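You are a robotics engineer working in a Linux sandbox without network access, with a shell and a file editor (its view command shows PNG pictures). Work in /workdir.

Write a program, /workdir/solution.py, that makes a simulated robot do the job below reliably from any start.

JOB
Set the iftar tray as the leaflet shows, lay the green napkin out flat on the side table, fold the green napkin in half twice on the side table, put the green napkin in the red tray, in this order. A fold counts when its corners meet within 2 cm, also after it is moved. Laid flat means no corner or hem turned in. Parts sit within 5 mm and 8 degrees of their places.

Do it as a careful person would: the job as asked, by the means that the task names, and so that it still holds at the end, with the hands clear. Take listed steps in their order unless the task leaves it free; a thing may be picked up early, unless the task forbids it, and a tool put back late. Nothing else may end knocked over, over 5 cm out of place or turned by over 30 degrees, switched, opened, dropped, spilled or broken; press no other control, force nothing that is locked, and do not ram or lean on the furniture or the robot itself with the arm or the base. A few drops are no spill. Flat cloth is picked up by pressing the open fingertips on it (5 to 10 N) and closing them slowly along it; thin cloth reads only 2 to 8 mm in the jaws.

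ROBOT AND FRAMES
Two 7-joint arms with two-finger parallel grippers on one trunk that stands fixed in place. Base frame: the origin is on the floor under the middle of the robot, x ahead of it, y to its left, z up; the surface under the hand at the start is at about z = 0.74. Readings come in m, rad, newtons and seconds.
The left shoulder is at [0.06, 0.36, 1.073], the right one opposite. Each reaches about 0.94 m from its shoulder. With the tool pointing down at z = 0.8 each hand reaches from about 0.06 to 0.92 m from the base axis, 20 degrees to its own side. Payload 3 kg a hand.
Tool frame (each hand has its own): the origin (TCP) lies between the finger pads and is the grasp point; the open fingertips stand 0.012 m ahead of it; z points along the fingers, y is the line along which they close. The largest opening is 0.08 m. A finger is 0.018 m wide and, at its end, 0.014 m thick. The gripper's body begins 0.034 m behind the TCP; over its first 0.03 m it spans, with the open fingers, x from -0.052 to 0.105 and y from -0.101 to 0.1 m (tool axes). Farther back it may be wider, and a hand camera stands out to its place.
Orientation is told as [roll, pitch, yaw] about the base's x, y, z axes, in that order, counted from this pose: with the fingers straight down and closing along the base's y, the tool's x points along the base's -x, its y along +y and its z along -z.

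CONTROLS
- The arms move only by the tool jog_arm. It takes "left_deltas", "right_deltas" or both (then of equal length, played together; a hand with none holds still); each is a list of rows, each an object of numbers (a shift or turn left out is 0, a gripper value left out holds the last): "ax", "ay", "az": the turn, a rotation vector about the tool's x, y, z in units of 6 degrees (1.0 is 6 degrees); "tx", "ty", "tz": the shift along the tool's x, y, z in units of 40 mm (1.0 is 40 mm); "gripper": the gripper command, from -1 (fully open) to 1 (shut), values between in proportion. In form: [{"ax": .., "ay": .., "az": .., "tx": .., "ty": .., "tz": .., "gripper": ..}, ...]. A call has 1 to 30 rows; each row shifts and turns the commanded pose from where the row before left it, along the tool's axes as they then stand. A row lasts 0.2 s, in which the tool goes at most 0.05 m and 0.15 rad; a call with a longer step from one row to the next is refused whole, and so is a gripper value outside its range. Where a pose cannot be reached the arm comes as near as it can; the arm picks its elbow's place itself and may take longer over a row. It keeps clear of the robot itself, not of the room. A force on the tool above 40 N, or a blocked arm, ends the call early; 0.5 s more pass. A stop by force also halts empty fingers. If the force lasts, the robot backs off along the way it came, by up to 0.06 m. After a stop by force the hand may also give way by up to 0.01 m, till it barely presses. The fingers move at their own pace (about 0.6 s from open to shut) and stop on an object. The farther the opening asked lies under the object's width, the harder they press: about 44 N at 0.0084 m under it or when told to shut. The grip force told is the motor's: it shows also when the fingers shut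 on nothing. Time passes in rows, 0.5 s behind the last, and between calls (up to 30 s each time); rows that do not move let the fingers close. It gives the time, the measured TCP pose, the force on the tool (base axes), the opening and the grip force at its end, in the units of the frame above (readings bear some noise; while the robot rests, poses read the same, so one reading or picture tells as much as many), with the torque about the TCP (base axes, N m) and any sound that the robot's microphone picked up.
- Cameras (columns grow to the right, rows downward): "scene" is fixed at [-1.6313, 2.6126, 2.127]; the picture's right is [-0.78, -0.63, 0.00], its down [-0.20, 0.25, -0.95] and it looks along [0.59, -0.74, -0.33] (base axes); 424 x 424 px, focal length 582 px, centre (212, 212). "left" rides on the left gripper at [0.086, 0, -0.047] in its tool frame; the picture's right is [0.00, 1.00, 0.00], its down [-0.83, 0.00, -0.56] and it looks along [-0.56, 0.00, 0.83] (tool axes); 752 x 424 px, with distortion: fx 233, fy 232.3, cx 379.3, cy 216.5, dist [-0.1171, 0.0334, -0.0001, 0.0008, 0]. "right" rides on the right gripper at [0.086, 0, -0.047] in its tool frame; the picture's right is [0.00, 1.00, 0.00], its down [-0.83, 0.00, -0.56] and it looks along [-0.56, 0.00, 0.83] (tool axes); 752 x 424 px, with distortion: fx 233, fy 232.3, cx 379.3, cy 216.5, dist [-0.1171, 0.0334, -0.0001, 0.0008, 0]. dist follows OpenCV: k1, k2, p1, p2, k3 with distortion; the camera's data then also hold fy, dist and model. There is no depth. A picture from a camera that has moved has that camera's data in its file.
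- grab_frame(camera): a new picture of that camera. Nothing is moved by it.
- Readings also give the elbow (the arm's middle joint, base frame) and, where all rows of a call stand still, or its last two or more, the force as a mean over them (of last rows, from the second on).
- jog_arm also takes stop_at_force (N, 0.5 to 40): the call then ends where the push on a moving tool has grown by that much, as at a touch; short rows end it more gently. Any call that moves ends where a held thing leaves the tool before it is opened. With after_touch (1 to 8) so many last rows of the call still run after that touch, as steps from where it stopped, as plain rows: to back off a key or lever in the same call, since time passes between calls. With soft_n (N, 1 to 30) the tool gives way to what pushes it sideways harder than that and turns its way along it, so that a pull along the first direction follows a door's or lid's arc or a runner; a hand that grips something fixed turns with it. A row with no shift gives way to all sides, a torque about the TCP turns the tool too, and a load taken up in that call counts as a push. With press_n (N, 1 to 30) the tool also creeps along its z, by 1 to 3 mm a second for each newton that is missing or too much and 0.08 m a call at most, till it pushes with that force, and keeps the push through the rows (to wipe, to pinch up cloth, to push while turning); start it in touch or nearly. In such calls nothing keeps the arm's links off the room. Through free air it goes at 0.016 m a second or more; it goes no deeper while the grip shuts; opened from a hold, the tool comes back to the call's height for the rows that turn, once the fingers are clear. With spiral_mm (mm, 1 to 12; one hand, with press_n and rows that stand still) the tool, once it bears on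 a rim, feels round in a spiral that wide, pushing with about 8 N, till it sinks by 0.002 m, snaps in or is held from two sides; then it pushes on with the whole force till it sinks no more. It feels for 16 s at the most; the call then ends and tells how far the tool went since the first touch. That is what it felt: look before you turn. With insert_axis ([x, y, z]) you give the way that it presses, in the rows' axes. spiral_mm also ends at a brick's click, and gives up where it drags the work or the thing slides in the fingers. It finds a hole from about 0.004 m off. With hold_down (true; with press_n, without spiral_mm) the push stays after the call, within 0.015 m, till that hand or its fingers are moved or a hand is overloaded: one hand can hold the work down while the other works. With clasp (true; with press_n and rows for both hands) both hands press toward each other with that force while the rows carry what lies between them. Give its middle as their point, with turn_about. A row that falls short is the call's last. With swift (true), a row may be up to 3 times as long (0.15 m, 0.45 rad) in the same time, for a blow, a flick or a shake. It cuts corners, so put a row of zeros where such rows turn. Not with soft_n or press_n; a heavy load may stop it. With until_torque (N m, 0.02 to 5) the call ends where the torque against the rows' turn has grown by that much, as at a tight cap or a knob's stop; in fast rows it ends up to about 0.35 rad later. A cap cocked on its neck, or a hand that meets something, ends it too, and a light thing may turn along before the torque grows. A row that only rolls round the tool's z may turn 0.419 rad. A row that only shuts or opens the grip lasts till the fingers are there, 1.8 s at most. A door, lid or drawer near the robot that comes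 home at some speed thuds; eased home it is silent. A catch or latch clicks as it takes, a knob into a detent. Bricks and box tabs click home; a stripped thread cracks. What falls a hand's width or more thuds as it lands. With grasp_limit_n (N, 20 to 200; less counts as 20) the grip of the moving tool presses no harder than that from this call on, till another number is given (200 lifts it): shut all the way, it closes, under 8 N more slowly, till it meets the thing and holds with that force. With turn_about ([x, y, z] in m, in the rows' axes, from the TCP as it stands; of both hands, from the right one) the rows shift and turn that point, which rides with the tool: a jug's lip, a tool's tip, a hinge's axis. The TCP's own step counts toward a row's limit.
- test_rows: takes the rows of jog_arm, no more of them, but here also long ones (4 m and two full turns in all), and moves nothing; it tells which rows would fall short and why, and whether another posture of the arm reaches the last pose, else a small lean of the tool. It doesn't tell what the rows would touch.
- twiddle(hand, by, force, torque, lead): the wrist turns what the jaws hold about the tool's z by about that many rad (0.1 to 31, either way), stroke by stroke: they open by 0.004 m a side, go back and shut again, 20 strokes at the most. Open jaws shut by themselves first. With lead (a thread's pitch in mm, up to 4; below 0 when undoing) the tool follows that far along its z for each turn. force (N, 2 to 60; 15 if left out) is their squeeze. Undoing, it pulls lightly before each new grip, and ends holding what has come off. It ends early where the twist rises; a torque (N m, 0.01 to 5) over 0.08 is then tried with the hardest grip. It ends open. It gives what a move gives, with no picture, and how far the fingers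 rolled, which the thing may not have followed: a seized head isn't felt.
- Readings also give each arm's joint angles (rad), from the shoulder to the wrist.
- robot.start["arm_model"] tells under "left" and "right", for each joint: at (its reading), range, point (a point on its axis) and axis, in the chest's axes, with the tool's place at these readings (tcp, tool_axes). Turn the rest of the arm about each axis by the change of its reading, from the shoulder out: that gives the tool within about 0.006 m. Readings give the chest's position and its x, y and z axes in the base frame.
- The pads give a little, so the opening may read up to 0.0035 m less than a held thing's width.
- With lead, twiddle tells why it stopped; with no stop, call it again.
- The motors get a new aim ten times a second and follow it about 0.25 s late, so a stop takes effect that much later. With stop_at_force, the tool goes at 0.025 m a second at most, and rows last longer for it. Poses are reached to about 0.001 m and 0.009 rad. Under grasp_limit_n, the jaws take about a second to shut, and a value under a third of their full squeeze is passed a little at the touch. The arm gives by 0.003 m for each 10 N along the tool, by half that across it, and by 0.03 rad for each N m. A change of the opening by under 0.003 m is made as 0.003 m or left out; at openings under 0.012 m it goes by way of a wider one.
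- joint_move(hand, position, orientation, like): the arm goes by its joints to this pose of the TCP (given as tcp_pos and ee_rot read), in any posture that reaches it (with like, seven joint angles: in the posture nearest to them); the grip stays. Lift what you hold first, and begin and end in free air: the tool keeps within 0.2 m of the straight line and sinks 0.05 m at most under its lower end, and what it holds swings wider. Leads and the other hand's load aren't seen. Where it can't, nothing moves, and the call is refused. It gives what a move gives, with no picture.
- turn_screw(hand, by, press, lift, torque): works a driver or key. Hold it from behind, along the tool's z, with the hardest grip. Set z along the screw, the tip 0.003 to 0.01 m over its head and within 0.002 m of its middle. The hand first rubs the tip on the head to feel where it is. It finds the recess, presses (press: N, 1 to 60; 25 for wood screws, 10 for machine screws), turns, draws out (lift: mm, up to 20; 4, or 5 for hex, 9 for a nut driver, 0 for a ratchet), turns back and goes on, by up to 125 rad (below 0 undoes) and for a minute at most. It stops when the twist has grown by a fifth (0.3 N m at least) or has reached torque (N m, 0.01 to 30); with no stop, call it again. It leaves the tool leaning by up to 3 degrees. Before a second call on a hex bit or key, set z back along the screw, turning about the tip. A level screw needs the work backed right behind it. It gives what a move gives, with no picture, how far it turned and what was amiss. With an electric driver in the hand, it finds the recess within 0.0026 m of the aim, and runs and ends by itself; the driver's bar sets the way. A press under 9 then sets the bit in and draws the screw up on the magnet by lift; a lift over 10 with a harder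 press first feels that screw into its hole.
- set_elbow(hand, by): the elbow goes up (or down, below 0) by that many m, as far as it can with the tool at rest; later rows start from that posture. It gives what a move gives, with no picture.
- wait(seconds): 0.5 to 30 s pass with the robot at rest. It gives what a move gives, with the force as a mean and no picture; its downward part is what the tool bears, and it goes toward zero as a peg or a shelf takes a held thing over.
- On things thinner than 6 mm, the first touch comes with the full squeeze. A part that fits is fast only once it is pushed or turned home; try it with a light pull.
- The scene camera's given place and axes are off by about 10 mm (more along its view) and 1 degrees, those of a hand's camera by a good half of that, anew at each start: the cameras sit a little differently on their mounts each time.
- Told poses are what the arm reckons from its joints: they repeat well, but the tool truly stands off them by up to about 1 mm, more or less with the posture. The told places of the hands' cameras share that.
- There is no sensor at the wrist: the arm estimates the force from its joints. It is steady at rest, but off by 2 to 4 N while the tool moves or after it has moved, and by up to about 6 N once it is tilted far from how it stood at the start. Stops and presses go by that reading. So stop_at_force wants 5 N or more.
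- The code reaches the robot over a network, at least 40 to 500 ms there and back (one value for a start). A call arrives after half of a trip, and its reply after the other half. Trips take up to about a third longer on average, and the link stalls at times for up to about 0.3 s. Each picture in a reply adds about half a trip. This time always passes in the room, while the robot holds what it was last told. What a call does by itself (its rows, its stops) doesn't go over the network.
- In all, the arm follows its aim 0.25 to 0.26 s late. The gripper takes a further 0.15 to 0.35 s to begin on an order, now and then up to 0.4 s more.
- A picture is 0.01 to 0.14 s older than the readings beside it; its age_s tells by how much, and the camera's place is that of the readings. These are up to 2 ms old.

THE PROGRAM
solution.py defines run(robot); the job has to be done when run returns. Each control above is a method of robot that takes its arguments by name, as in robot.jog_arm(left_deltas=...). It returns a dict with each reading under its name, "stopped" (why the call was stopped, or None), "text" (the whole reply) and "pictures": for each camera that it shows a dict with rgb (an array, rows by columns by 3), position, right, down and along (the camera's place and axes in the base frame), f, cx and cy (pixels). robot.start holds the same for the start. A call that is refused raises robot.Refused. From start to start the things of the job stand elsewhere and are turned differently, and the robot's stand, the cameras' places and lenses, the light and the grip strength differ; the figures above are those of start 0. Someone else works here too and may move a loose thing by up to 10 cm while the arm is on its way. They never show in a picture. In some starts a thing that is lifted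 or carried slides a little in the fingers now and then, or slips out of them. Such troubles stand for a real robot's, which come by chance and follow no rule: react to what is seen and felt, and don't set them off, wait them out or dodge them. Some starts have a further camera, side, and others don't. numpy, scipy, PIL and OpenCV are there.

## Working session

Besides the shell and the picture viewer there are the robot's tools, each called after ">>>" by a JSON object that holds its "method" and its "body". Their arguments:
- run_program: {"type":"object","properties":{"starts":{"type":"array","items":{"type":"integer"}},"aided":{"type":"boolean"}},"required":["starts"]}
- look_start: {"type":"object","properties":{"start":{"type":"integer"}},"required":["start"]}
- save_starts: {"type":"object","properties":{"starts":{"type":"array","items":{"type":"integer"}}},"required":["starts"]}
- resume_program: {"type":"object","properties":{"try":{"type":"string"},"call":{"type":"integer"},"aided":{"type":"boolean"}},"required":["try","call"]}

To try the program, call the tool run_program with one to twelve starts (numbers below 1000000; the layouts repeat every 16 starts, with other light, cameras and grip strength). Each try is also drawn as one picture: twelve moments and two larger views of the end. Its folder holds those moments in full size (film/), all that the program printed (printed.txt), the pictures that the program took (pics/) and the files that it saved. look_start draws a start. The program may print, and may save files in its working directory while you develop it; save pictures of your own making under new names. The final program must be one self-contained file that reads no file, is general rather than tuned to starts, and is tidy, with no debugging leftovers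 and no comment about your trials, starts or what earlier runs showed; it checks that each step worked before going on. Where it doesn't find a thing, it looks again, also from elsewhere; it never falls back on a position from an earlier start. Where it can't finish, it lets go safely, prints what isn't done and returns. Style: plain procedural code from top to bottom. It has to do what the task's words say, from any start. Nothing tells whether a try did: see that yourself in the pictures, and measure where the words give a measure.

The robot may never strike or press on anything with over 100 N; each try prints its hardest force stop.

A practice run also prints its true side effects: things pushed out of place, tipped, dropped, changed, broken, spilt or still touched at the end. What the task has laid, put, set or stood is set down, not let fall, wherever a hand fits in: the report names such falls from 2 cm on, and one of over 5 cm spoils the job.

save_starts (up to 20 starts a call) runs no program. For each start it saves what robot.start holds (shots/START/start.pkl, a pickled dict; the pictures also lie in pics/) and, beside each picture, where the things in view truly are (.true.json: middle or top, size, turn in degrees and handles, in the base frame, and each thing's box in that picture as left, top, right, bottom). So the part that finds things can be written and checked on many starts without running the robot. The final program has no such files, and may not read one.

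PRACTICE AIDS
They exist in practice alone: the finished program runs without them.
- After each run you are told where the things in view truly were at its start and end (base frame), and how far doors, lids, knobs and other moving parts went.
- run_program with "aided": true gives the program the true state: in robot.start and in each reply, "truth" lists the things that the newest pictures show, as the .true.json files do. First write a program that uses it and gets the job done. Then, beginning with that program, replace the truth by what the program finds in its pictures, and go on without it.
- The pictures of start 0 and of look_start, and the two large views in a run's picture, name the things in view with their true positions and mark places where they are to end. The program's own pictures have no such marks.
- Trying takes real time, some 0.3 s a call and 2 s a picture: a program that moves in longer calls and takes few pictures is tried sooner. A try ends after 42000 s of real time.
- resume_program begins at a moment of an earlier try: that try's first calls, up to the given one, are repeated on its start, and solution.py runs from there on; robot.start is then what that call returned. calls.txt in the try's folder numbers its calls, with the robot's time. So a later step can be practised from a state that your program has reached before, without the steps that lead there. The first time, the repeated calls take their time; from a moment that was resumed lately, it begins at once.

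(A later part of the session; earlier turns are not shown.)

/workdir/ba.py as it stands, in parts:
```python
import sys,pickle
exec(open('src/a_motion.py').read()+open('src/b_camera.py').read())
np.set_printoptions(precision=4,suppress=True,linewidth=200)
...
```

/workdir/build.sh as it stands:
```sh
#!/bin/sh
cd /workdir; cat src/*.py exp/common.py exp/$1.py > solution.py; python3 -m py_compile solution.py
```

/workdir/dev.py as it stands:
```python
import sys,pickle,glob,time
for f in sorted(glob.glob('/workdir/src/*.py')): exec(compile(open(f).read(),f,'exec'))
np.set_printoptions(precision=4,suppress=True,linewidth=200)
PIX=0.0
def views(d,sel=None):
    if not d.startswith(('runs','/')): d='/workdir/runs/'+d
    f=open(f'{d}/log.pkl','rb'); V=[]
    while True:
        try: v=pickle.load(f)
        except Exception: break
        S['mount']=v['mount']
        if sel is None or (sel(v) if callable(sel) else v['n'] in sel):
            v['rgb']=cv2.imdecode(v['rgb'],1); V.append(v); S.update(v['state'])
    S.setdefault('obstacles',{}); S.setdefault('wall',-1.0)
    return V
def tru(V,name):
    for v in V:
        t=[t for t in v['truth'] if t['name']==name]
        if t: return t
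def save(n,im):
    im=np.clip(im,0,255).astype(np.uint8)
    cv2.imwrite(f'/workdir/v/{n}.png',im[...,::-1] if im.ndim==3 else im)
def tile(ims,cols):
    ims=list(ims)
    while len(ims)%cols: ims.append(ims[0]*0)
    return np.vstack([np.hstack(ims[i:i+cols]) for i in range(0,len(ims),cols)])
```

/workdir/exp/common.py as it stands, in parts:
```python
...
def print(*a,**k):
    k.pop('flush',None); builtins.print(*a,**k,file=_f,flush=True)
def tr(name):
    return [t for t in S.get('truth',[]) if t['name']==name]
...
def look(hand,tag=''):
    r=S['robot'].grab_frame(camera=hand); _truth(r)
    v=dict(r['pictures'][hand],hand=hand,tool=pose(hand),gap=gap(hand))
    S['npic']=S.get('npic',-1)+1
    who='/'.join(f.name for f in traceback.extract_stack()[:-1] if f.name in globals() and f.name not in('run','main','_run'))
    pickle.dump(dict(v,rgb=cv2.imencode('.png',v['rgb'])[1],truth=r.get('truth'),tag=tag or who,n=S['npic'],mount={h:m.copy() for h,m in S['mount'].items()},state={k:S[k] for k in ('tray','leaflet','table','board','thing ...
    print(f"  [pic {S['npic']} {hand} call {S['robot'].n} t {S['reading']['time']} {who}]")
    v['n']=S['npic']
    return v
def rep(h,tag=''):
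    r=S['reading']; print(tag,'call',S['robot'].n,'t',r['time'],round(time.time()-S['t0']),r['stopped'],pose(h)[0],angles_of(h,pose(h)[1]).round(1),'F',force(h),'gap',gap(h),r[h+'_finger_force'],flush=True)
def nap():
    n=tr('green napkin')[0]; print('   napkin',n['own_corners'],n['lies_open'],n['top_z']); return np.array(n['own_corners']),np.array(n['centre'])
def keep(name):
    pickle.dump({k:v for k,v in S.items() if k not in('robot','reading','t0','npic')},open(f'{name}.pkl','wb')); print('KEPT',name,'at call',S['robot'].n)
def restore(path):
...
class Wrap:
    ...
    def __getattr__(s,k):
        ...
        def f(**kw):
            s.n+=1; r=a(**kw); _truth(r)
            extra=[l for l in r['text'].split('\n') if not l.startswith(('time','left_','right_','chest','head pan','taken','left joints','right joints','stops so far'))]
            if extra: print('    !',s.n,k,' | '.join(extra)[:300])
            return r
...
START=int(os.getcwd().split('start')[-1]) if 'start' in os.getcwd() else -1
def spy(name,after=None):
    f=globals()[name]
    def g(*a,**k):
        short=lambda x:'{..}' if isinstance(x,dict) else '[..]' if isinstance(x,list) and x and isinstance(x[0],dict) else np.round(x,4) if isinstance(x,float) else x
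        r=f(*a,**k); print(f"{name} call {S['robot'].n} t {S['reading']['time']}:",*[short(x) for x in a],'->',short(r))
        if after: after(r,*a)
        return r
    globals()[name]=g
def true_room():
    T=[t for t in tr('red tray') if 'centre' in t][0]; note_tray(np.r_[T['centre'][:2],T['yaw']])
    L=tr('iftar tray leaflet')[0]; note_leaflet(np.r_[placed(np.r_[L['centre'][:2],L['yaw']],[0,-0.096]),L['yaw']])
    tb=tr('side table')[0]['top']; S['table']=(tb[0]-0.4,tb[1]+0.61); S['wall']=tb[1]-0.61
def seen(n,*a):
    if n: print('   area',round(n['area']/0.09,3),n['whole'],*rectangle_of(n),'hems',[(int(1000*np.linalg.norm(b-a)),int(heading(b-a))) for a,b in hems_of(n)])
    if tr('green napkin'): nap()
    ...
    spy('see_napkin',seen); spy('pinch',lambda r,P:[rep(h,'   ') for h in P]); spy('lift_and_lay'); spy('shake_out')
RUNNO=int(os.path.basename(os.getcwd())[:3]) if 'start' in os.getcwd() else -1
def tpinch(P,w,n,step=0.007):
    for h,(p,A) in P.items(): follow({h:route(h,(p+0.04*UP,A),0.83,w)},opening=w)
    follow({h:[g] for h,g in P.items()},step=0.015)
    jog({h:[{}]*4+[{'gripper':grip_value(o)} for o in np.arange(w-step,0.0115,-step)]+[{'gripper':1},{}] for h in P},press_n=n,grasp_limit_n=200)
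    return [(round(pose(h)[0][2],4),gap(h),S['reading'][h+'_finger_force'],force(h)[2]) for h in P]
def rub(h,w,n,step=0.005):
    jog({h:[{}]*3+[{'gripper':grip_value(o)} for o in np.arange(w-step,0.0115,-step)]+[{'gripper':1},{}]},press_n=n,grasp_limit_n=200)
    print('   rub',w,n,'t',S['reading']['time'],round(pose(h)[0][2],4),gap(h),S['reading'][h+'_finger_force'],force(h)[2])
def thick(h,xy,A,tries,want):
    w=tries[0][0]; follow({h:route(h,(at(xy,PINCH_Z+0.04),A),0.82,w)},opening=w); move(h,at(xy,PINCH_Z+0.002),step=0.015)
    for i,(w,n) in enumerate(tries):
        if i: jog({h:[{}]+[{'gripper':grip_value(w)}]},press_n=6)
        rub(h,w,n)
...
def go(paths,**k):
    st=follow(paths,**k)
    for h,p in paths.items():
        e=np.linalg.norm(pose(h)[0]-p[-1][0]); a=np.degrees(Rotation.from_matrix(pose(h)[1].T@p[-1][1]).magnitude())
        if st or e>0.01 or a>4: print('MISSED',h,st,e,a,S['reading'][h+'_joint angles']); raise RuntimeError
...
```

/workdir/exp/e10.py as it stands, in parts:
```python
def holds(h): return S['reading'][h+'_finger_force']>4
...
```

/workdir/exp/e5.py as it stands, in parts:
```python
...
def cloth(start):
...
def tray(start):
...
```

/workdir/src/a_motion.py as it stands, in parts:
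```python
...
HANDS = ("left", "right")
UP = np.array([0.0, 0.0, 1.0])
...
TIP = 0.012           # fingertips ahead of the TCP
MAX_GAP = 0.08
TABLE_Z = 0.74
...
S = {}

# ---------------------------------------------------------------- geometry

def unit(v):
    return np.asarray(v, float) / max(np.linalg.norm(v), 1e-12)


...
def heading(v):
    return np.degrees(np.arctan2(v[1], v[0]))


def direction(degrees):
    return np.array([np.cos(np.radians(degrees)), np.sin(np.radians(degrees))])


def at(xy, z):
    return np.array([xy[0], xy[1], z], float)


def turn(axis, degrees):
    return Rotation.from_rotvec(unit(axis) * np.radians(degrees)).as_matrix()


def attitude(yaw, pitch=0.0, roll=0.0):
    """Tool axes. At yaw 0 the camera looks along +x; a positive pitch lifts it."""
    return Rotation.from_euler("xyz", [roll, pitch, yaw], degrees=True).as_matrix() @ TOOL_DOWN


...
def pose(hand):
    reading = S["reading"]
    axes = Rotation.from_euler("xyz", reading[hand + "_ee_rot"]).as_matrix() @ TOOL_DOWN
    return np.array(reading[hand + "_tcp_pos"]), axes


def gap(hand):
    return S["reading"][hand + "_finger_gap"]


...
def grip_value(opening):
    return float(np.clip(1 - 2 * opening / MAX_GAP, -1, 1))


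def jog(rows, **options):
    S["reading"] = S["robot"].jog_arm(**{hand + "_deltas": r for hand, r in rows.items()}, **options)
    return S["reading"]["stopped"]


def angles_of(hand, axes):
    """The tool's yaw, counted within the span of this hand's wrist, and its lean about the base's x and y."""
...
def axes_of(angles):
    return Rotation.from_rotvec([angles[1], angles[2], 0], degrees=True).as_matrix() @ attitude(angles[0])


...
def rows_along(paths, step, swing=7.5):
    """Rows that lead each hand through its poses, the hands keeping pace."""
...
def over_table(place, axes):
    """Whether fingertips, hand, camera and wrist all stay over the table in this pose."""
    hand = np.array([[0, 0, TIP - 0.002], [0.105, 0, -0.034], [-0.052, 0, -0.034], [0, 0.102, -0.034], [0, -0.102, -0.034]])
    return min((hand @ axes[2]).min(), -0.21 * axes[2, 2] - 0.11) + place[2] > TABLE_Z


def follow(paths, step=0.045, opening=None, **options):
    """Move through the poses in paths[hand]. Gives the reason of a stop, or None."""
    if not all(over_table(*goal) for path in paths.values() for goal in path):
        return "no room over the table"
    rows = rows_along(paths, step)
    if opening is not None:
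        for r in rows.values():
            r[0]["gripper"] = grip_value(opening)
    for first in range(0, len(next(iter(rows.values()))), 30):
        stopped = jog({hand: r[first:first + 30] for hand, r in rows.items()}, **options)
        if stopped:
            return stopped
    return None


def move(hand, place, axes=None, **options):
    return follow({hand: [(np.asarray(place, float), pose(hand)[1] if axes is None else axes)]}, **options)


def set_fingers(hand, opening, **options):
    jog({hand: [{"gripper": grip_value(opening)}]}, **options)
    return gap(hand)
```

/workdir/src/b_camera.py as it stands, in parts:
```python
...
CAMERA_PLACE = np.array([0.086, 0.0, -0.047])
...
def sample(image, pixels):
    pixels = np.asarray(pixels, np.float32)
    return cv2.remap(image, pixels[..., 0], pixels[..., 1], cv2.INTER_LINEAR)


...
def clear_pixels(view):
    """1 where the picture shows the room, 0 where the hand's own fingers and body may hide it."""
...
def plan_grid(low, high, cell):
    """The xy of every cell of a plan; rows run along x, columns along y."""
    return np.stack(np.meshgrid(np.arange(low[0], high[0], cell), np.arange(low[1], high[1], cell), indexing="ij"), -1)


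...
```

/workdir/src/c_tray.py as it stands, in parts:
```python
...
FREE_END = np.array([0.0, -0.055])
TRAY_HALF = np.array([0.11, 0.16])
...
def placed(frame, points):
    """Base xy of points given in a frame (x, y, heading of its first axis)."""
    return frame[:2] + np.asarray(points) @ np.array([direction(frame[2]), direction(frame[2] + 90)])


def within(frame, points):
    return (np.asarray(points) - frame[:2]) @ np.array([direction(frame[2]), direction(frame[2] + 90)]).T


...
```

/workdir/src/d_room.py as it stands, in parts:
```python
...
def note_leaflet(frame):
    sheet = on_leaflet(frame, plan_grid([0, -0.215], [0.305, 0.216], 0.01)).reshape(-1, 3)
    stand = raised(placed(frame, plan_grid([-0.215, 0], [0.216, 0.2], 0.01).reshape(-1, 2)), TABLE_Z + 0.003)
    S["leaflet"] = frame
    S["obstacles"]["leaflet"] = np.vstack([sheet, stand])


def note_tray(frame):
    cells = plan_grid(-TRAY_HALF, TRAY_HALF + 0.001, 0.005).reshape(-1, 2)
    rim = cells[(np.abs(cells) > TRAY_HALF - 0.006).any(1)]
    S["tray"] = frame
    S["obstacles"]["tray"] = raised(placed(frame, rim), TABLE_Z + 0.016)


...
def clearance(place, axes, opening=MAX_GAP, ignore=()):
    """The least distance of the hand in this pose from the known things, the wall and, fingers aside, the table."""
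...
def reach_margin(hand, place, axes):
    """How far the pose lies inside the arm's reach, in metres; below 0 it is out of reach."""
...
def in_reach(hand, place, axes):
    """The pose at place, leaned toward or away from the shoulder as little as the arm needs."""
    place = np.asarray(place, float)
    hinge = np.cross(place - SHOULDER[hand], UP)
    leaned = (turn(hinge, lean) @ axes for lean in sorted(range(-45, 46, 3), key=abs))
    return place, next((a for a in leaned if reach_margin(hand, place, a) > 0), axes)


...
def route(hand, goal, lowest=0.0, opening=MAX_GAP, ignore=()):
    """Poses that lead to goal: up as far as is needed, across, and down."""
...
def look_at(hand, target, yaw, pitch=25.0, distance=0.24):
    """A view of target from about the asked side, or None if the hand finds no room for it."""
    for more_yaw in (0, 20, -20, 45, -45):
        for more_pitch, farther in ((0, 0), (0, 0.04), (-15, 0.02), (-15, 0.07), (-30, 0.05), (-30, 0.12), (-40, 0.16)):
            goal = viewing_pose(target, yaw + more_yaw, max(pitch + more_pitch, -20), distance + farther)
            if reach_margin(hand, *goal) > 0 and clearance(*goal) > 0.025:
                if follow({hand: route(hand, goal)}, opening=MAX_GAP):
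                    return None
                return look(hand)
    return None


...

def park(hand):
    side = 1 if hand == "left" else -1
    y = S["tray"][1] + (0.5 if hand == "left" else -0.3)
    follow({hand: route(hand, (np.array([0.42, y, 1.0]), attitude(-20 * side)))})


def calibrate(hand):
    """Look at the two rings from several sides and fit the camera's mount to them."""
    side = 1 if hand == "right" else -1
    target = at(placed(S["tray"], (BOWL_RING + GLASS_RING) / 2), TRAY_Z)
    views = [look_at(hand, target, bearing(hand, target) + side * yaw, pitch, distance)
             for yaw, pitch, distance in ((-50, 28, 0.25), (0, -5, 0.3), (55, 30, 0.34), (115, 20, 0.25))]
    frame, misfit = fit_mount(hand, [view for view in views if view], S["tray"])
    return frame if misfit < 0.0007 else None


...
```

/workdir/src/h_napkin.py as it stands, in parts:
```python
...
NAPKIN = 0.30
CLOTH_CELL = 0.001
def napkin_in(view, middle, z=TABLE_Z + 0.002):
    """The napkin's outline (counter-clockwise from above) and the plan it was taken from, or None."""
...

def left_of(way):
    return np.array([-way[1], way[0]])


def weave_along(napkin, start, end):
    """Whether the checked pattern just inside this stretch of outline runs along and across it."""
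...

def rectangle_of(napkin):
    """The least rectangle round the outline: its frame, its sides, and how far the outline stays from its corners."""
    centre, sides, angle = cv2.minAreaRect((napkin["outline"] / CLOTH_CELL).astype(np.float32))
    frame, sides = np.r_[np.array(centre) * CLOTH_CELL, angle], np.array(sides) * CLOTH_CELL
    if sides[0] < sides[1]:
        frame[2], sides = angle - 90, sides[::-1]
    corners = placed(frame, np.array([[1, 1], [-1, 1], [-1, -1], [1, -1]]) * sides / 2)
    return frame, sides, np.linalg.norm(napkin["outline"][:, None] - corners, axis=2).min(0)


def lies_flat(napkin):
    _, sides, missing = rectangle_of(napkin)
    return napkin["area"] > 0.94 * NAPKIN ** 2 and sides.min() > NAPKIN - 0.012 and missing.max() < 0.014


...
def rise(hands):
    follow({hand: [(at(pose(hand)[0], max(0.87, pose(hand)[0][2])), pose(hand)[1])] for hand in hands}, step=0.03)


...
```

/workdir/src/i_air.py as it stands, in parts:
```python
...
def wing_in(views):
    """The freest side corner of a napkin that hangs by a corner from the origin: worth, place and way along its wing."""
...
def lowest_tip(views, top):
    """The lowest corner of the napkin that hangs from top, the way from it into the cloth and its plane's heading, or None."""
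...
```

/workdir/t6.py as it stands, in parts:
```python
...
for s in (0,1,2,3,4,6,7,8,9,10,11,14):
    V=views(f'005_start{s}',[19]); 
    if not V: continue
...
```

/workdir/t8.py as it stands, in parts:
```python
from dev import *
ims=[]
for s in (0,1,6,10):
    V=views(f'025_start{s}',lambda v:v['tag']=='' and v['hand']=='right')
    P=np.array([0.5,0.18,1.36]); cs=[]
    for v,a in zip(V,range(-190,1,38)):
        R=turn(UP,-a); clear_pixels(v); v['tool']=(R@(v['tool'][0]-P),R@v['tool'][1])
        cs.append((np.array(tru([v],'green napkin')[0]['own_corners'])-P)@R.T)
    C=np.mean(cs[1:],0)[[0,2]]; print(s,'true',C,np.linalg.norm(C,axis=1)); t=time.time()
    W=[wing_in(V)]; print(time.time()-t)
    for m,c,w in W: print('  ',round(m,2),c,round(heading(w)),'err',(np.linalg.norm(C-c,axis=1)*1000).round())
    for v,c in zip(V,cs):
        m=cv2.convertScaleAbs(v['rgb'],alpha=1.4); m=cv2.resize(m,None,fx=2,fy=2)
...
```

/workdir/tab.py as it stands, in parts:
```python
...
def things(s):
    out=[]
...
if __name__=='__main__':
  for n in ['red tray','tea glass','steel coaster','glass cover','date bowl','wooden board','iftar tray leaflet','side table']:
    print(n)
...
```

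```bash
cd /workdir && grep -h " gap " runs/025_start{4,9}/log.txt | cut -c1-130 | head -4
python3 - <<'E'
s=open('src/a_motion.py').read()
a=s.index("def follow(paths"); b=s.index("def move(hand")
s=s[:a]+'''def feasible(paths):
    """Whether the hands stay over the table on these paths, and the arms reach all of them."""
    if not all(over_table(*goal) for path in paths.values() for goal in path):
        return False
    for coarseness in itertools.count(1):
        rows = rows_along(paths, 0.045 * coarseness, 7.5 * coarseness)
        if len(next(iter(rows.values()))) <= 30:
            return "every row is in reach" in S["robot"].test_rows(**{hand + "_deltas": r for hand, r in rows.items()})["text"]


def follow(paths, step=0.045, opening=None, **options):
    """Lead each hand through the poses in paths[hand], and check that it got to the last."""
    rows = rows_along(paths, step)
    count = len(next(iter(rows.values())))
    require(feasible(paths), "a pose is out of reach")
    if opening is not None:
        for r in rows.values():
            r[0]["gripper"] = grip_value(opening)
    for first in range(0, count, 30):
        stopped = jog({hand: r[first:first + 30] for hand, r in rows.items()}, **options)
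        require(not stopped, f"a move was stopped ({stopped})")
    require(all(np.linalg.norm(pose(hand)[0] - path[-1][0]) < 0.012 for hand, path in paths.items()), "a move fell short")


def follow_together(steps, **options):
    """The same for a list of steps, each with a pose for every hand that moves."""
    follow({hand: [poses[hand] for poses in steps] for hand in steps[0]}, **options)


'''+s[b:]
s=s.replace("    return follow({hand: [(np.asarray","    follow({hand: [(np.asarray")
s=s.replace('''# ---------------------------------------------------------------- geometry
''','''def require(condition, trouble):
    """Break off the step in hand unless the condition holds."""
    if not condition:
        raise RuntimeError(trouble)


# ---------------------------------------------------------------- geometry
''')
s=s.replace('''def at(xy, z):''','''def left_of(way):
    return np.array([-way[1], way[0]])


def at(xy, z):''')
open('src/a_motion.py','w').write(s)

s=open('src/d_room.py').read()
s=s.replace('''                if follow({hand: route(hand, goal)}, opening=MAX_GAP):
                    return None
                return look(hand)
''','''                path = {hand: route(hand, goal)}
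                if feasible(path):
                    follow(path, opening=MAX_GAP)
                    return look(hand)
''')
a=s.index("def park("); b=s.index("def calibrate(")
s=s[:a]+'''def travel(hand, goal, lowest=0.0, opening=MAX_GAP):
    follow({hand: route(hand, goal, lowest, opening)}, opening=opening)


def park(hand):
    """Take the hand out of the other's way, and bring its arm back to the usual posture."""
    y, yaw = (0.62, -45) if hand == "left" else (min(-0.42, S["tray"][1] - 0.36), 30)
    goal = np.array([0.42, y, 1.05]), attitude(yaw)
    path = {hand: route(hand, goal, 0.95)}
    if np.linalg.norm(pose(hand)[0] - goal[0]) > 0.02 and feasible(path):
        follow(path, opening=MAX_GAP)
    joints = S["reading"][hand + "_joint angles"]
    if np.linalg.norm(pose(hand)[0] - goal[0]) > 0.02 or max(abs(joints[2]), abs(joints[4])) > 1.0:
        S["reading"] = S["robot"].joint_move(hand=hand, position=goal[0].tolist(), orientation=[0, 0, np.radians(yaw)],
                                             like=list(S["robot"].start[hand + "_joint angles"]))


'''+s[b:]
open('src/d_room.py','w').write(s)

s=open('src/h_napkin.py').read()
a=s.index("def left_of(way)"); b=s.index("def rectangle_of"); c=s.index("def lies_flat")
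s=s[:a]+'''def weave_at(napkin, xy):
    """The checked pattern round xy as a complex number: its clearness, and four times its heading."""
    cells = (xy + plan_grid([-0.02, -0.02], [0.02, 0.02], CLOTH_CELL) - napkin["origin"]) / CLOTH_CELL
    light = cv2.GaussianBlur(sample(napkin["light"], cells[..., ::-1]), (0, 0), 1.2)
    slope = np.gradient(light, axis=0) + 1j * np.gradient(light, axis=1)
    return (np.abs(slope) ** 2 * np.exp(4j * np.angle(slope))).sum() / ((np.abs(slope) ** 2).sum() + 1e-9)


def depth_in(napkin, xy):
    """How far xy lies inside the outline."""
    return cv2.pointPolygonTest(napkin["outline"].astype(np.float32), tuple(map(float, xy)), True)


def corners_of(napkin):
    """Tips of the outline, those most like a flat corner first, each with the heading of its diagonal."""
    outline, tips = napkin["outline"], []
    for i in range(0, len(outline), 2):
        sides = unit(outline[(i + 40) % len(outline)] - outline[i]), unit(outline[i - 40] - outline[i])
        inward = left_of(unit(sides[0] - sides[1]))
        if inward @ sides[0] > 0.3:
            weave = -weave_at(napkin, outline[i] + 0.04 * inward) * np.exp(-4j * np.radians(heading(inward)))
            tips.append((inward @ sides[0], weave, outline[i], heading(inward) + np.angle(weave, deg=True) / 4))
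    tips = [tip for tip in tips if all(tip[0] >= other[0] or np.linalg.norm(tip[2] - other[2]) > 0.03 for other in tips)]
    return [tip[2:] for tip in sorted(tips, key=lambda tip: abs(tip[0] - 0.7) - tip[1].real)]


'''+s[b:c]+'''def lies_as(napkin, length, width, slack):
    """Whether the napkin fills a rectangle of these sides right into its corners."""
    _, sides, missing = rectangle_of(napkin)
    return np.abs(sides - [length, width]).max() < slack and missing.max() < slack + 0.003 and napkin["area"] > 0.9 * length * width


def edge_toward(napkin, way):
    """The middle of the napkin's side that faces this way, its outward direction, and how far off the other side is."""
    frame, sides, _ = rectangle_of(napkin)
    quarter = round((heading(way) - frame[2]) / 90)
    outward = direction(frame[2] + 90 * quarter)
    return frame[:2] + outward * sides[quarter % 2] / 2, outward, sides[quarter % 2]


def see_napkin(hand, middle, z=TABLE_Z + 0.002):
    """Look down on the napkin, from new places until it is wholly in the picture."""
    napkin, axes = None, attitude(-90 if hand == "left" else 90, 18)
    for aside in ([0, 0], [0, 0.15], [0.15, 0], [-0.15, 0], [0, -0.15], [0, -0.3]):
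        spot = napkin["middle"] if napkin else middle + aside
        camera = at(np.clip(spot, [0.36, -1], [0.62, 1]) + 0.04 * axes[:2, 0], 1.1)
        travel(hand, in_reach(hand, camera - axes @ CAMERA_PLACE, axes), 0.9)
        napkin = napkin_in(look(hand), spot, z)
        if napkin and napkin["whole"]:
            break
    require(napkin, "the napkin is not to be seen")
    return napkin
'''
open('src/h_napkin.py','w').write(s)
E
cat > src/j_cloth.py <<'E'


# ---------------------------------------------------------------- handling cloth

PINCH_GAP = 0.04
PINCH_Z = TABLE_Z + TIP + 0.005
TOWARD_ROBOT = direction(180)
FIRST_FOLD = direction(135)
# Ways of drawing hanging cloth down onto the table: distance still to go, height, and the hands' roll.
FLAT_LAY = ((0.29, 0.32, 20), (0.25, 0.28, 20), (0.12, 0.13, 20), (0.03, 0.045, 20), (0.0, 0.03, 20))
HALF_LAY = ((0.175, 0.18, 25), (0.165, 0.165, 30), (0.13, 0.135, 30), (0.075, 0.11, 30), (0.03, 0.07, 30), (0.0, 0.029, 30))
QUARTER_LAY = HALF_LAY[:4] + ((0.03, 0.07, 18), (0.0, 0.026, 5))


def holds_cloth(hand):
    return 0.0011 < gap(hand) < 0.012


def shut_on_cloth(hand):
    jog({hand: [{"gripper": grip_value(0.022)}, {"gripper": 1.0}, {}]}, grasp_limit_n=200)
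    return holds_cloth(hand)


def pinch(poses):
    """Press the open fingertips on the cloth, close them along it and lift a little."""
    for hand, (place, axes) in poses.items():
        travel(hand, (place + 0.05 * UP, axes), 0.86, PINCH_GAP)
    follow({hand: [(place + rise * UP, axes) for rise in (0.012, 0.005, 0.0)] for hand, (place, axes) in poses.items()}, step=0.015)
    closing = [{"gripper": grip_value(opening)} for opening in (0.033, 0.026, 0.019, 0.012, 0.0)]
    jog({hand: [{}] * 4 + closing + [{}] for hand in poses}, press_n=7, grasp_limit_n=200)
    follow({hand: [(place + 0.02 * UP, axes)] for hand, (place, axes) in poses.items()}, step=0.007)
    require(all(holds_cloth(hand) for hand in poses), "the pinch took no cloth")


def rolled(axes, way, roll):
    """The axes with the wrist leaned along way."""
    return turn(np.cross(UP, at(way, 0)), roll) @ axes


def pair(middle, way, span, z, pitches, roll=0.0):
    """Poses of both hands, facing each other span apart on a line across way."""
    return {hand: (at(middle - side * left_of(way) * span / 2, z), rolled(attitude(heading(way) + 90 * side, pitch), way, roll))
            for hand, side, pitch in zip(HANDS, (1, -1), pitches)}


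def laying(end, way, span, pitches, profile):
    return [pair(end - back * way, way, span, TABLE_Z + height, pitches, roll) for back, height, roll in profile]


def flat_laying(spot, span=0.267):
    return laying(spot + 0.105 * TOWARD_ROBOT, TOWARD_ROBOT, span, (-25, -20), FLAT_LAY)


def half_laying(spot):
    return laying(spot + 0.065 * FIRST_FOLD, FIRST_FOLD, 0.24, (0, 0), HALF_LAY)


def quarter_laying(spot, span=0.124):
    return laying(spot + [-0.04, -0.03], TOWARD_ROBOT, span, (-16, -8), QUARTER_LAY)


def free_around(points):
    """How far these places on the table keep from its edges and from what stands on it."""
    front, left = S["table"]
    taken = np.vstack([S["obstacles"][name][::5, :2] for name in ("tray", "leaflet")])
    return min(points[:, 0].min() - front, left - points[:, 1].max(), np.linalg.norm(points[:, None] - taken, axis=2).min())


def choose_spot():
    """The place beside the tray that leaves the spread napkin and both arms the most room."""
    covered = np.vstack([plan_grid([-0.16, -0.16], [0.161, 0.161], 0.04).reshape(-1, 2), [[0.19, 0.03], [-0.03, -0.175]]])

    def room(spot):
        steps = flat_laying(spot) + half_laying(spot) + quarter_laying(spot) + [pair(spot, FIRST_FOLD, 0.12, 0.85, (-16, -8))]
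        reach = min(reach_margin(hand, *poses[hand]) for poses in steps for hand in HANDS)
        return min(free_around(spot + covered), reach + 0.015, 0.04) + 0.1 * reach

    return max(plan_grid([0.38, S["tray"][1] + 0.26], [0.58, S["tray"][1] + 0.46], 0.0125).reshape(-1, 2), key=room)


def let_go(hands, opening, shift):
    """Open the fingers a little, draw them off the cloth by shift[hand], and rise."""
    jog({hand: [{"gripper": grip_value(opening)}] for hand in hands})
    follow({hand: [(pose(hand)[0] + at(shift[hand], rise), pose(hand)[1]) for rise in (0.03, 0.05, 0.14)] for hand in hands}, step=0.025)


# ---------------------------------------------------------------- spreading the napkin

HANGING = np.array([0.5, 0.18])       # where both hands can work on the napkin in the air
HANGING_Z = 1.36


def grips_on(napkin):
    """Poses in which the right hand can pinch the napkin near a corner, with both fingertips well on the cloth."""
    for corner, diagonal in corners_of(napkin):
        for (along, inward), side in itertools.product(((0.06, 0.03), (0.06, 0.06), (0.09, 0.03), (0.09, 0.06)), (1, -1)):
            hem, across = direction(diagonal - 45 * side), direction(diagonal + 45 * side)
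            xy = corner + (along - 0.003) * hem + (inward - 0.003) * across
            tips = xy + np.outer([-0.027, 0.027], hem)
            if min(depth_in(napkin, tip) for tip in tips) > 0.014 and free_around(tips) > 0.025 and not over_tray(xy):
                poses = ((at(xy, PINCH_Z), attitude(heading(across) + more, pitch)) for pitch in (0, -12, 12, -22, 22) for more in (0, 180))
                yield from itertools.islice((p for p in poses if reach_margin("right", *p) > 0.005 and clearance(*p, PINCH_GAP) > 0.008), 1)


def over_tray(xy):
    return (np.abs(within(S["tray"], xy)) < TRAY_HALF).all()


def lift_napkin(napkin, skip):
    """Pinch the napkin with the right hand and hold it high."""
    grips = list(itertools.islice(grips_on(napkin), 6))
    require(grips, "there is no room to pinch the napkin")
    place, axes = grips[skip % len(grips)]
    park("left")
    pinch({"right": (place, axes)})
    clear = place[:2] + 0.4 * (napkin["middle"] - place[:2])
    follow({"right": [in_reach("right", at(clear, 0.95), axes), in_reach("right", at(clear, 1.15), attitude(60, -30)),
                      (at(HANGING, 1.28), attitude(60, -45)), (at(HANGING, 1.55), attitude(60, -70))]})
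    require(holds_cloth("right"), "the napkin slipped out")


def fingers_up(twist, pitch=-160):
    return axes_of([twist, *angles_of("left", attitude(-110, pitch))[1:]])


def take_lowest_corner():
    """Take the hanging napkin's lowest corner with the left hand, and let it hang from that."""
    beside, below = at(HANGING + [0.06, 0.2], 1.2), at(HANGING + [0.05, 0.045], 1.165)
    follow({"left": [(beside + [-0.05, 0.1, 0], attitude(-110, -50)), (beside, attitude(-110, -100))]}, opening=MAX_GAP)
    views = [look("left")]
    for twist in (-170, -110, -50, 10):
        move("left", below + 0.07 * at(unit(fingers_up(twist)[:2, 0]), 0), fingers_up(twist))
        views.append(look("left"))
    found = lowest_tip(views, pose("right")[0] + [0.02, 0.02, 0])
    require(found and found[0][2] < 1.3, "no corner of the napkin hangs free")
    tip, way, plane = found
    twist = min(range(-140, 40, 3), key=lambda a: abs(fingers_up(a)[:2, 1] @ direction(plane)))
    follow({"left": [(tip - 0.045 * UP, fingers_up(twist)), (tip + 0.02 * way, fingers_up(twist))]}, step=0.03)
    require(shut_on_cloth("left"), "the left hand missed the corner")
    level = pose("right")[1]
    follow({"left": [(at(HANGING + [0, 0.12], 1.27), fingers_up(twist, -90)), (at(HANGING + [0, 0.12], 1.33), attitude(RELEASE))],
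            "right": [(at(HANGING - [0, 0.06], 1.43), level), (at(HANGING - [0, 0.13], 1.33), level)]}, step=0.03)
    set_fingers("right", MAX_GAP)
    follow({"right": [(at(HANGING - [0, 0.3], 1.33), level), (at(HANGING + [0.03, -0.25], 1.1), attitude(100, -60)), WATCHING]})


RELEASE = 10
WATCHING = at(HANGING + [0.03, -0.2], 1.12), attitude(100, -65)


def turn_and_watch(yaws):
    """Turn the hanging napkin before the right camera. Gives the views as if the camera had gone round it."""
    views = []
    for yaw in yaws:
        follow({"left": [(at(HANGING, HANGING_Z), attitude(yaw))] * (3 if views else 10)})
        view = look("right")
        clear_pixels(view)
        back = turn(UP, -angles_of("left", pose("left")[1])[0])
        views.append(dict(view, tool=(back @ (view["tool"][0] - pose("left")[0]), back @ view["tool"][1])))
    return views


def take_side_corner():
    """Take a corner next to the one that the left hand holds with the right hand."""
    for _ in range(2):
        worth, corner, wing = wing_in(turn_and_watch(range(-205, 71, 25)))
        if worth < 0.8:
            continue
        curl = -np.sign(left_of(wing) @ corner[:2])
        twist = curl * (180 - heading(wing)) % 360
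        if not 10 < twist < 160:
            continue
        yaw = -80 + curl * (twist - 10)
        follow({"left": [(at(HANGING, HANGING_Z), attitude(yaw))] * 8})
        place = pose("left")[0] + turn(UP, yaw) @ (corner + 0.015 * wing - 0.016 * unit(corner))
        axes = attitude(100, -100)
        move("right", place - 0.08 * at(direction(100), 0), axes, opening=0.05)
        move("right", place, axes, step=0.02)
        if shut_on_cloth("right"):
            return
        follow({"right": [(place - 0.08 * at(direction(100), 0), axes), WATCHING]}, opening=MAX_GAP)
    require(False, "no side corner of the napkin could be taken")


def lay_flat(spot):
    """Stretch the hem between the two hands, and draw the napkin down onto the table behind it."""
    (top, axes), low = pose("left"), pose("right")[0]
    span, yaw = np.linalg.norm(top - low), angles_of("left", axes)[0]
    steps = []
    for part in np.linspace(0, 1, 7)[1:]:
        middle = (1 - part) * (top + low) / 2 + part * np.array([0.54, spot[1], 1.14])
        half = unit((1 - part) * unit(top - low) + [0, part, 0]) * span / 2
        steps.append({"left": (middle + half, axes_of([yaw + part * (-90 - yaw), -25 * part, 0])),
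                      "right": (middle - half, attitude(100 - 10 * part, -100 + 80 * part))})
    follow_together(steps)
    require(all(holds_cloth(hand) for hand in HANDS), "a corner slipped out")
    follow_together(flat_laying(spot, span), step=0.025)
    let_go(HANDS, 0.06, {"left": [-0.015, 0.025], "right": [-0.015, -0.025]})


def trail_down(hand, spot):
    """Lay the napkin that hangs from this hand on the table, its lowest corner trailing, and let it go."""
    axes = attitude(-60 if hand == "left" else 60)
    way = direction(200)
    end = spot + 0.13 * way
    if pose(hand)[0][2] > 0.95:
        profile = ((0.3, 1.17), (0.3, 1.12), (0.16, 0.92), (0.04, 0.79), (0.0, 0.768))
        follow({hand: [in_reach(hand, at(end - back * way, z), axes) for back, z in profile]}, step=0.04)
    else:
        move(hand, at(pose(hand)[0], 0.775), step=0.025)
    let_go([hand], 0.06, {hand: 0.015 * way})


def spread(napkin, skip):
    lift_napkin(napkin, skip)
    take_lowest_corner()
    take_side_corner()
    lay_flat(choose_spot())


# ---------------------------------------------------------------- folding the napkin, and putting it in the tray

def fold_once(napkin):
    """Pinch the middle line, lift it till both halves hang together, and lay them down."""
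    edge, way, width = edge_toward(napkin, direction(170))
    middle = edge - way * width / 2
    pinch(pair(middle, way, 0.24, PINCH_Z, (0, 0)))
    follow_together([pair(middle, way, 0.24, 0.92, (0, 0), 15)] + half_laying(choose_spot()), step=0.022)
    let_go(HANDS, 0.02, dict.fromkeys(HANDS, 0.025 * FIRST_FOLD))


def fold_again(napkin):
    """Lifting the middle of the folded edge raises a ridge in both layers; the other hand takes its open end."""
    edge, outward, width = edge_toward(napkin, FIRST_FOLD)
    way, span = left_of(outward), width - 0.0345
    middle = edge - outward * (0.0095 + span / 2)
    pinch({"left": pair(middle, way, span, PINCH_Z, (-16, -22))["left"]})
    move("left", *pair(middle, way, span, 0.79, (-16, -22))["left"], step=0.015)
    travel("right", pair(middle, way, span, 0.82, (-16, -22))["right"], 0.86, 0.05)
    move("right", *pair(middle, way, span, 0.76, (-16, -22))["right"], step=0.015)
    require(shut_on_cloth("right"), "the right hand missed the ridge")
    lifting = [pair(middle, way, span + 0.003, z, (-16, -8), roll) for z, roll in ((0.8, 0), (0.92, 15))]
    follow_together(lifting + quarter_laying(choose_spot(), span + 0.003), step=0.022)
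    let_go(HANDS, 0.02, dict.fromkeys(HANDS, 0.004 * TOWARD_ROBOT))


def way_into_tray():
    """Pitch, way and poses with which the right hand draws the folded napkin over the rim into the tray's free end."""
    way = min((direction(S["tray"][2] + more) for more in (0, 90, 180)), key=lambda w: w[1])
    profile = ((-0.17, 0.78), (-0.14, 0.805), (-0.08, 0.805), (-0.03, 0.785), (0.0, 0.78), (0.04, 0.775), (0.064, 0.774))
    options = []
    for pitch, aside, roll in itertools.product((0, 12, 22), (0, 0.012, -0.012), (25, 0, -15)):
        middle = placed(S["tray"], FREE_END - [0, 0.006]) + aside * left_of(way)
        axes = attitude(heading(way) + 90, pitch)
        path = [(at(middle + along * way, z), rolled(axes, way, roll * (along > 0.05))) for along, z in profile]
        room = min(min(clearance(*p, 0.02, ["tray"]), reach_margin("right", *p) + 0.02, 0.02) for p in path)
        options.append((room - 0.0001 * pitch - 0.3 * abs(aside) + 0.0001 * roll, pitch, way, path))
    return max(options, key=lambda option: option[0])[1:]


def draw_into_tray(napkin):
    """Take the standing edge of the second fold and draw the napkin along, so that its corners stay on each other."""
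    edge, outward, _ = edge_toward(napkin, TOWARD_ROBOT)
    pitch, way, path = way_into_tray()
    xy, axes = edge - 0.01 * outward, attitude(heading(outward) + 90, pitch)
    park("left")
    travel("right", (at(xy, 0.8), axes), 0.88, PINCH_GAP)
    move("right", at(xy, 0.761), axes, step=0.015)
    require(shut_on_cloth("right"), "the right hand missed the folded edge")
    follow({"right": [(at(xy, 0.775), axes)] + path}, step=0.02)
    let_go(["right"], 0.02, {"right": 0.04 * (path[-1][1][:2, 2] @ -way) * way})
E
python3 - <<'E'
from dev import *
print(attitude(90)[:,0],attitude(0)[:,0],heading(direction(-87)),-87-90)
E
```

```text
 call 25 t 67.5 306 None [0.4642 0.0042 0.774 ] [156.   -0.1   0.2] F [-0.1 -0.6 -0.6] gap 0.0 4.6
 call 27 t 75.6 329 None [0.5025 0.1794 1.55  ] [ 59.7  60.3 -35. ] F [-0.3  4.3 -1.3] gap 0.0 4.9
 call 25 t 55.2 227 None [0.4967 0.279  0.7711] [183.4  -0.2   0.2] F [ 0.8  0.1 -1.5] gap 0.0 25.1
 call 27 t 63.8 252 None [0.5014 0.1788 1.5517] [ 59.7  60.6 -35.2] F [ 2.3 -0.1 -3.2] gap 0.0 25.3
[-0. -1.  0.] [-1.  0.  0.] -87.0 -177
```

```bash
cd /workdir && python3 - <<'E'
s=open('src/j_cloth.py').read()
if 'def free_the_hands' not in s:
    s=s.replace("attitude(heading(way) + 90, pitch)","attitude(heading(way) - 90, pitch)").replace("attitude(heading(outward) + 90, pitch)","attitude(heading(outward) - 90, pitch)")
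    s=s.replace("product((0, 12, 22), (0, 0.012","product((0, 12, 22, -10, -18), (0, 0.012").replace('clearance(*p, 0.02, ["tray"]), reach_margin("right", *p) + 0.02, 0.02)','clearance(*p, 0.02), reach_margin("right", *p) + 0.015, 0.015)').replace("0.0001 * pitch","0.0001 * abs(pitch)")
    s+='''

def free_the_hands():
    """After a step on the napkin broke off: put down what is held, and take both hands away."""
    holding = [hand for hand in HANDS if holds_cloth(hand)]
    if len(holding) == 2 and pose("left")[0][2] < 0.95:
        follow({hand: [(at(pose(hand)[0], 0.78), pose(hand)[1])] for hand in HANDS}, step=0.025)
        let_go(HANDS, 0.05, dict.fromkeys(HANDS, [0, 0]))
        holding = []
    for hand in HANDS[::-1]:
        if hand not in holding[:1]:
            if pose(hand)[0][2] < 0.765:
                move(hand, at(pose(hand)[0], 0.77), step=0.015)
            set_fingers(hand, 0.06)
            move(hand, pose(hand)[0] - 0.05 * pose(hand)[1][:, 2])
            park(hand)
    for hand in holding[:1]:
        trail_down(hand, choose_spot())
        park(hand)


def see_to_napkin(done):
    """Look at the napkin and do what comes next with it, till it lies folded in the tray."""
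    middle, heaps = choose_spot(), 0
    for _ in range(16):
        try:
            park("right")
            napkin = see_napkin("left", middle)
            middle = napkin["middle"]
            if "half" in done and lies_as(napkin, 0.156, 0.156, 0.016):
                done.add("folded")
                if (np.abs(within(S["tray"], napkin["outline"])) < TRAY_HALF).all():
                    done.add("in tray")
                    return
                draw_into_tray(napkin)
            elif "flat" in done and lies_as(napkin, NAPKIN + 0.002, 0.153, 0.016):
                done.add("half")
                fold_again(napkin)
            elif lies_as(napkin, NAPKIN + 0.002, NAPKIN + 0.002, 0.012):
                done.add("flat")
                fold_once(napkin)
            else:
                done.discard("folded")
                heaps += 1
                spread(napkin, heaps - 1)
        except RuntimeError as trouble:
            print(f"With the napkin: {trouble}.")
            free_the_hands()
'''
    open('src/j_cloth.py','w').write(s)
s=open('exp/common.py').read()
if 'def seen' in s:
    s=s[:s.index("def seen(")]+'''RUNNO=int(os.path.basename(os.getcwd())[:3]) if 'start' in os.getcwd() else -1
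def seen(n,*a):
    F,sd,ms=rectangle_of(n); print('   area',round(n['area']/0.09,3),n['whole'],F.round(3),(sd*1000).round(),(ms*1000).round())
    if tr('green napkin'):
        C,c=nap(); print('   dist',sorted(int(1000*np.linalg.norm(a-b)) for a,b in itertools.combinations(C,2)))
def rel(r,*a):
    if tr('green napkin'):
        C=np.array(tr('green napkin')[0]['own_corners']); print('   rel',((C-pose('left')[0])@turn(UP,angles_of('left',pose('left')[1])[0])*1000).round().astype(int).tolist())
def spy_cloth():
    spy('see_napkin',seen); spy('pinch',lambda r,P:[rep(h,'   ') for h in P]); spy('lowest_tip',lambda *a:tr('green napkin') and nap()); spy('wing_in',rel)
    spy('shut_on_cloth',lambda r,h:rep(h,'   '))
    for n in ('lift_napkin','take_lowest_corner','take_side_corner','lay_flat','fold_once','fold_again','draw_into_tray','free_the_hands'): spy(n,lambda *a,n=n:keep(n+str(S['robot'].n)))
'''
    s=s.replace("truth=r.get('truth'),tag=","truth=r.get('truth'),poses={h:pose(h) for h in HANDS},tag=")
    s=s.replace("; print('KEPT',name,'at call',S['robot'].n)","")
    s=s.replace("            if extra: print(","            if extra and 'every row is in reach' not in r['text']: print(")
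    open('exp/common.py','w').write(s)
E
cat > exp/e13.py <<'E'
class Enough(Exception): pass
def main(robot):
    global RELEASE,spread,wing_in
    RELEASE=[10,-40,50,-90][START%4]
    true_room(); park('left'); calibrate('right'); park('right'); calibrate('left'); keep('cal'); print('cal',robot.n,'spot',choose_spot(),'release',RELEASE)
    w0=wing_in
    def wing_in(V):
        worth,c,w=w0(V)
        C=(np.array(tr('green napkin')[0]['own_corners'])-pose('left')[0])@turn(UP,angles_of('left',pose('left')[1])[0])
        if c is not None and np.linalg.norm(C-c,axis=1).min()>0.018: print('   WRONG',worth,c,w); worth=0
        return worth,c,w
    spy_cloth(); s0=spread
    def spread(n,k):
        if S['reading']['time']>230: raise Enough
        s0(n,k)
    done=set(); see_to_napkin(done); print('DONE',done)
E
./build.sh e13
```

```text
(no output)
```

```bash
cd /workdir && cat > t9.py <<'E'
from dev import *
from tab import things
ims=[]
for s in (0,1,2,3,4,6,7,8,9,10,11,14):
    V=views(f'005_start{s}',lambda v:v['hand']=='left')[-2:]; T=things(s); g=lambda n:[t for t in T if t['name']==n]
    t=[t for t in g('red tray') if 'centre' in t][0]; note_tray(np.r_[t['centre'][:2],t['yaw']]); L=g('iftar tray leaflet')[0]
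    note_leaflet(np.r_[placed(np.r_[L['centre'][:2],L['yaw']],[0,-0.096]),L['yaw']]); tb=g('side table')[0]['top']; S['table']=(tb[0]-0.4,tb[1]+0.61)
    N=g('green napkin')[0]; n=max((napkin_in(v,np.array(N['centre'][:2])) for v in V),key=lambda n:n['area'] if n else 0)
    t0=time.time(); sp=choose_spot(); G=list(itertools.islice(grips_on(n),3))
    steps=flat_laying(sp)+half_laying(sp)+quarter_laying(sp)
    print(s,sp,round(min(reach_margin(h,*p[h]) for p in steps for h in HANDS),3),round(free_around(sp+plan_grid([-.15,-.15],[.151,.151],.03).reshape(-1,2)),3),round(time.time()-t0,1),len(G),way_into_tray()[:2])
    im=np.repeat((np.exp(n['light'])-20)[...,None],3,2).astype(np.uint8).copy(); px=lambda p:((p[:2]-n['origin'])/.001)[::-1].astype(int).tolist()
    for k,(p,A) in list(enumerate(G))[::-1]: cv2.line(im,px(p-.027*A[:,1]),px(p+.027*A[:,1]),[(255,0,0),(0,255,0),(0,128,255)][k],4)
    ims.append(cv2.resize(im[170:550,170:550][::-1,::-1],None,fx=.55,fy=.55,interpolation=cv2.INTER_AREA))
save('a',tile(ims,6))
E
python3 t9.py
```

```text
0 [0.5675 0.138 ] 0.066 0.057 0.8 3 (0, array([ 0.0523, -0.9986]))
1 [0.53 0.14] 0.035 0.055 0.8 3 (0, array([-0.1564, -0.9877]))
2 [0.5425 0.0645] 0.06 0.051 0.9 3 (0, array([ 0.2079, -0.9781]))
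3 [0.505 0.303] 0.037 0.061 0.9 3 (0, array([-0.1564, -0.9877]))
4 [0.5175 0.141 ] 0.025 0.054 0.8 3 (0, array([-0.1219, -0.9925]))
6 [0.5425 0.2465] 0.042 0.048 0.8 3 (0, array([-0.1564, -0.9877]))
7 [0.5425 0.2295] 0.048 0.065 0.8 3 (0, array([ 0.0175, -0.9998]))
8 [0.5675 0.1445] 0.066 0.05 0.8 3 (-10, array([ 0.4695, -0.8829]))
9 [0.43  0.357] 0.007 0.041 0.8 3 (0, array([ 0.0872, -0.9962]))
10 [0.4925 0.3115] 0.031 0.054 0.9 3 (0, array([-0.0175, -0.9998]))
11 [0.555  0.1975] 0.055 0.047 0.8 3 (0, array([ 0.2419, -0.9703]))
14 [0.555  0.2025] 0.055 0.053 0.8 3 (0, array([-0.1736, -0.9848]))
```

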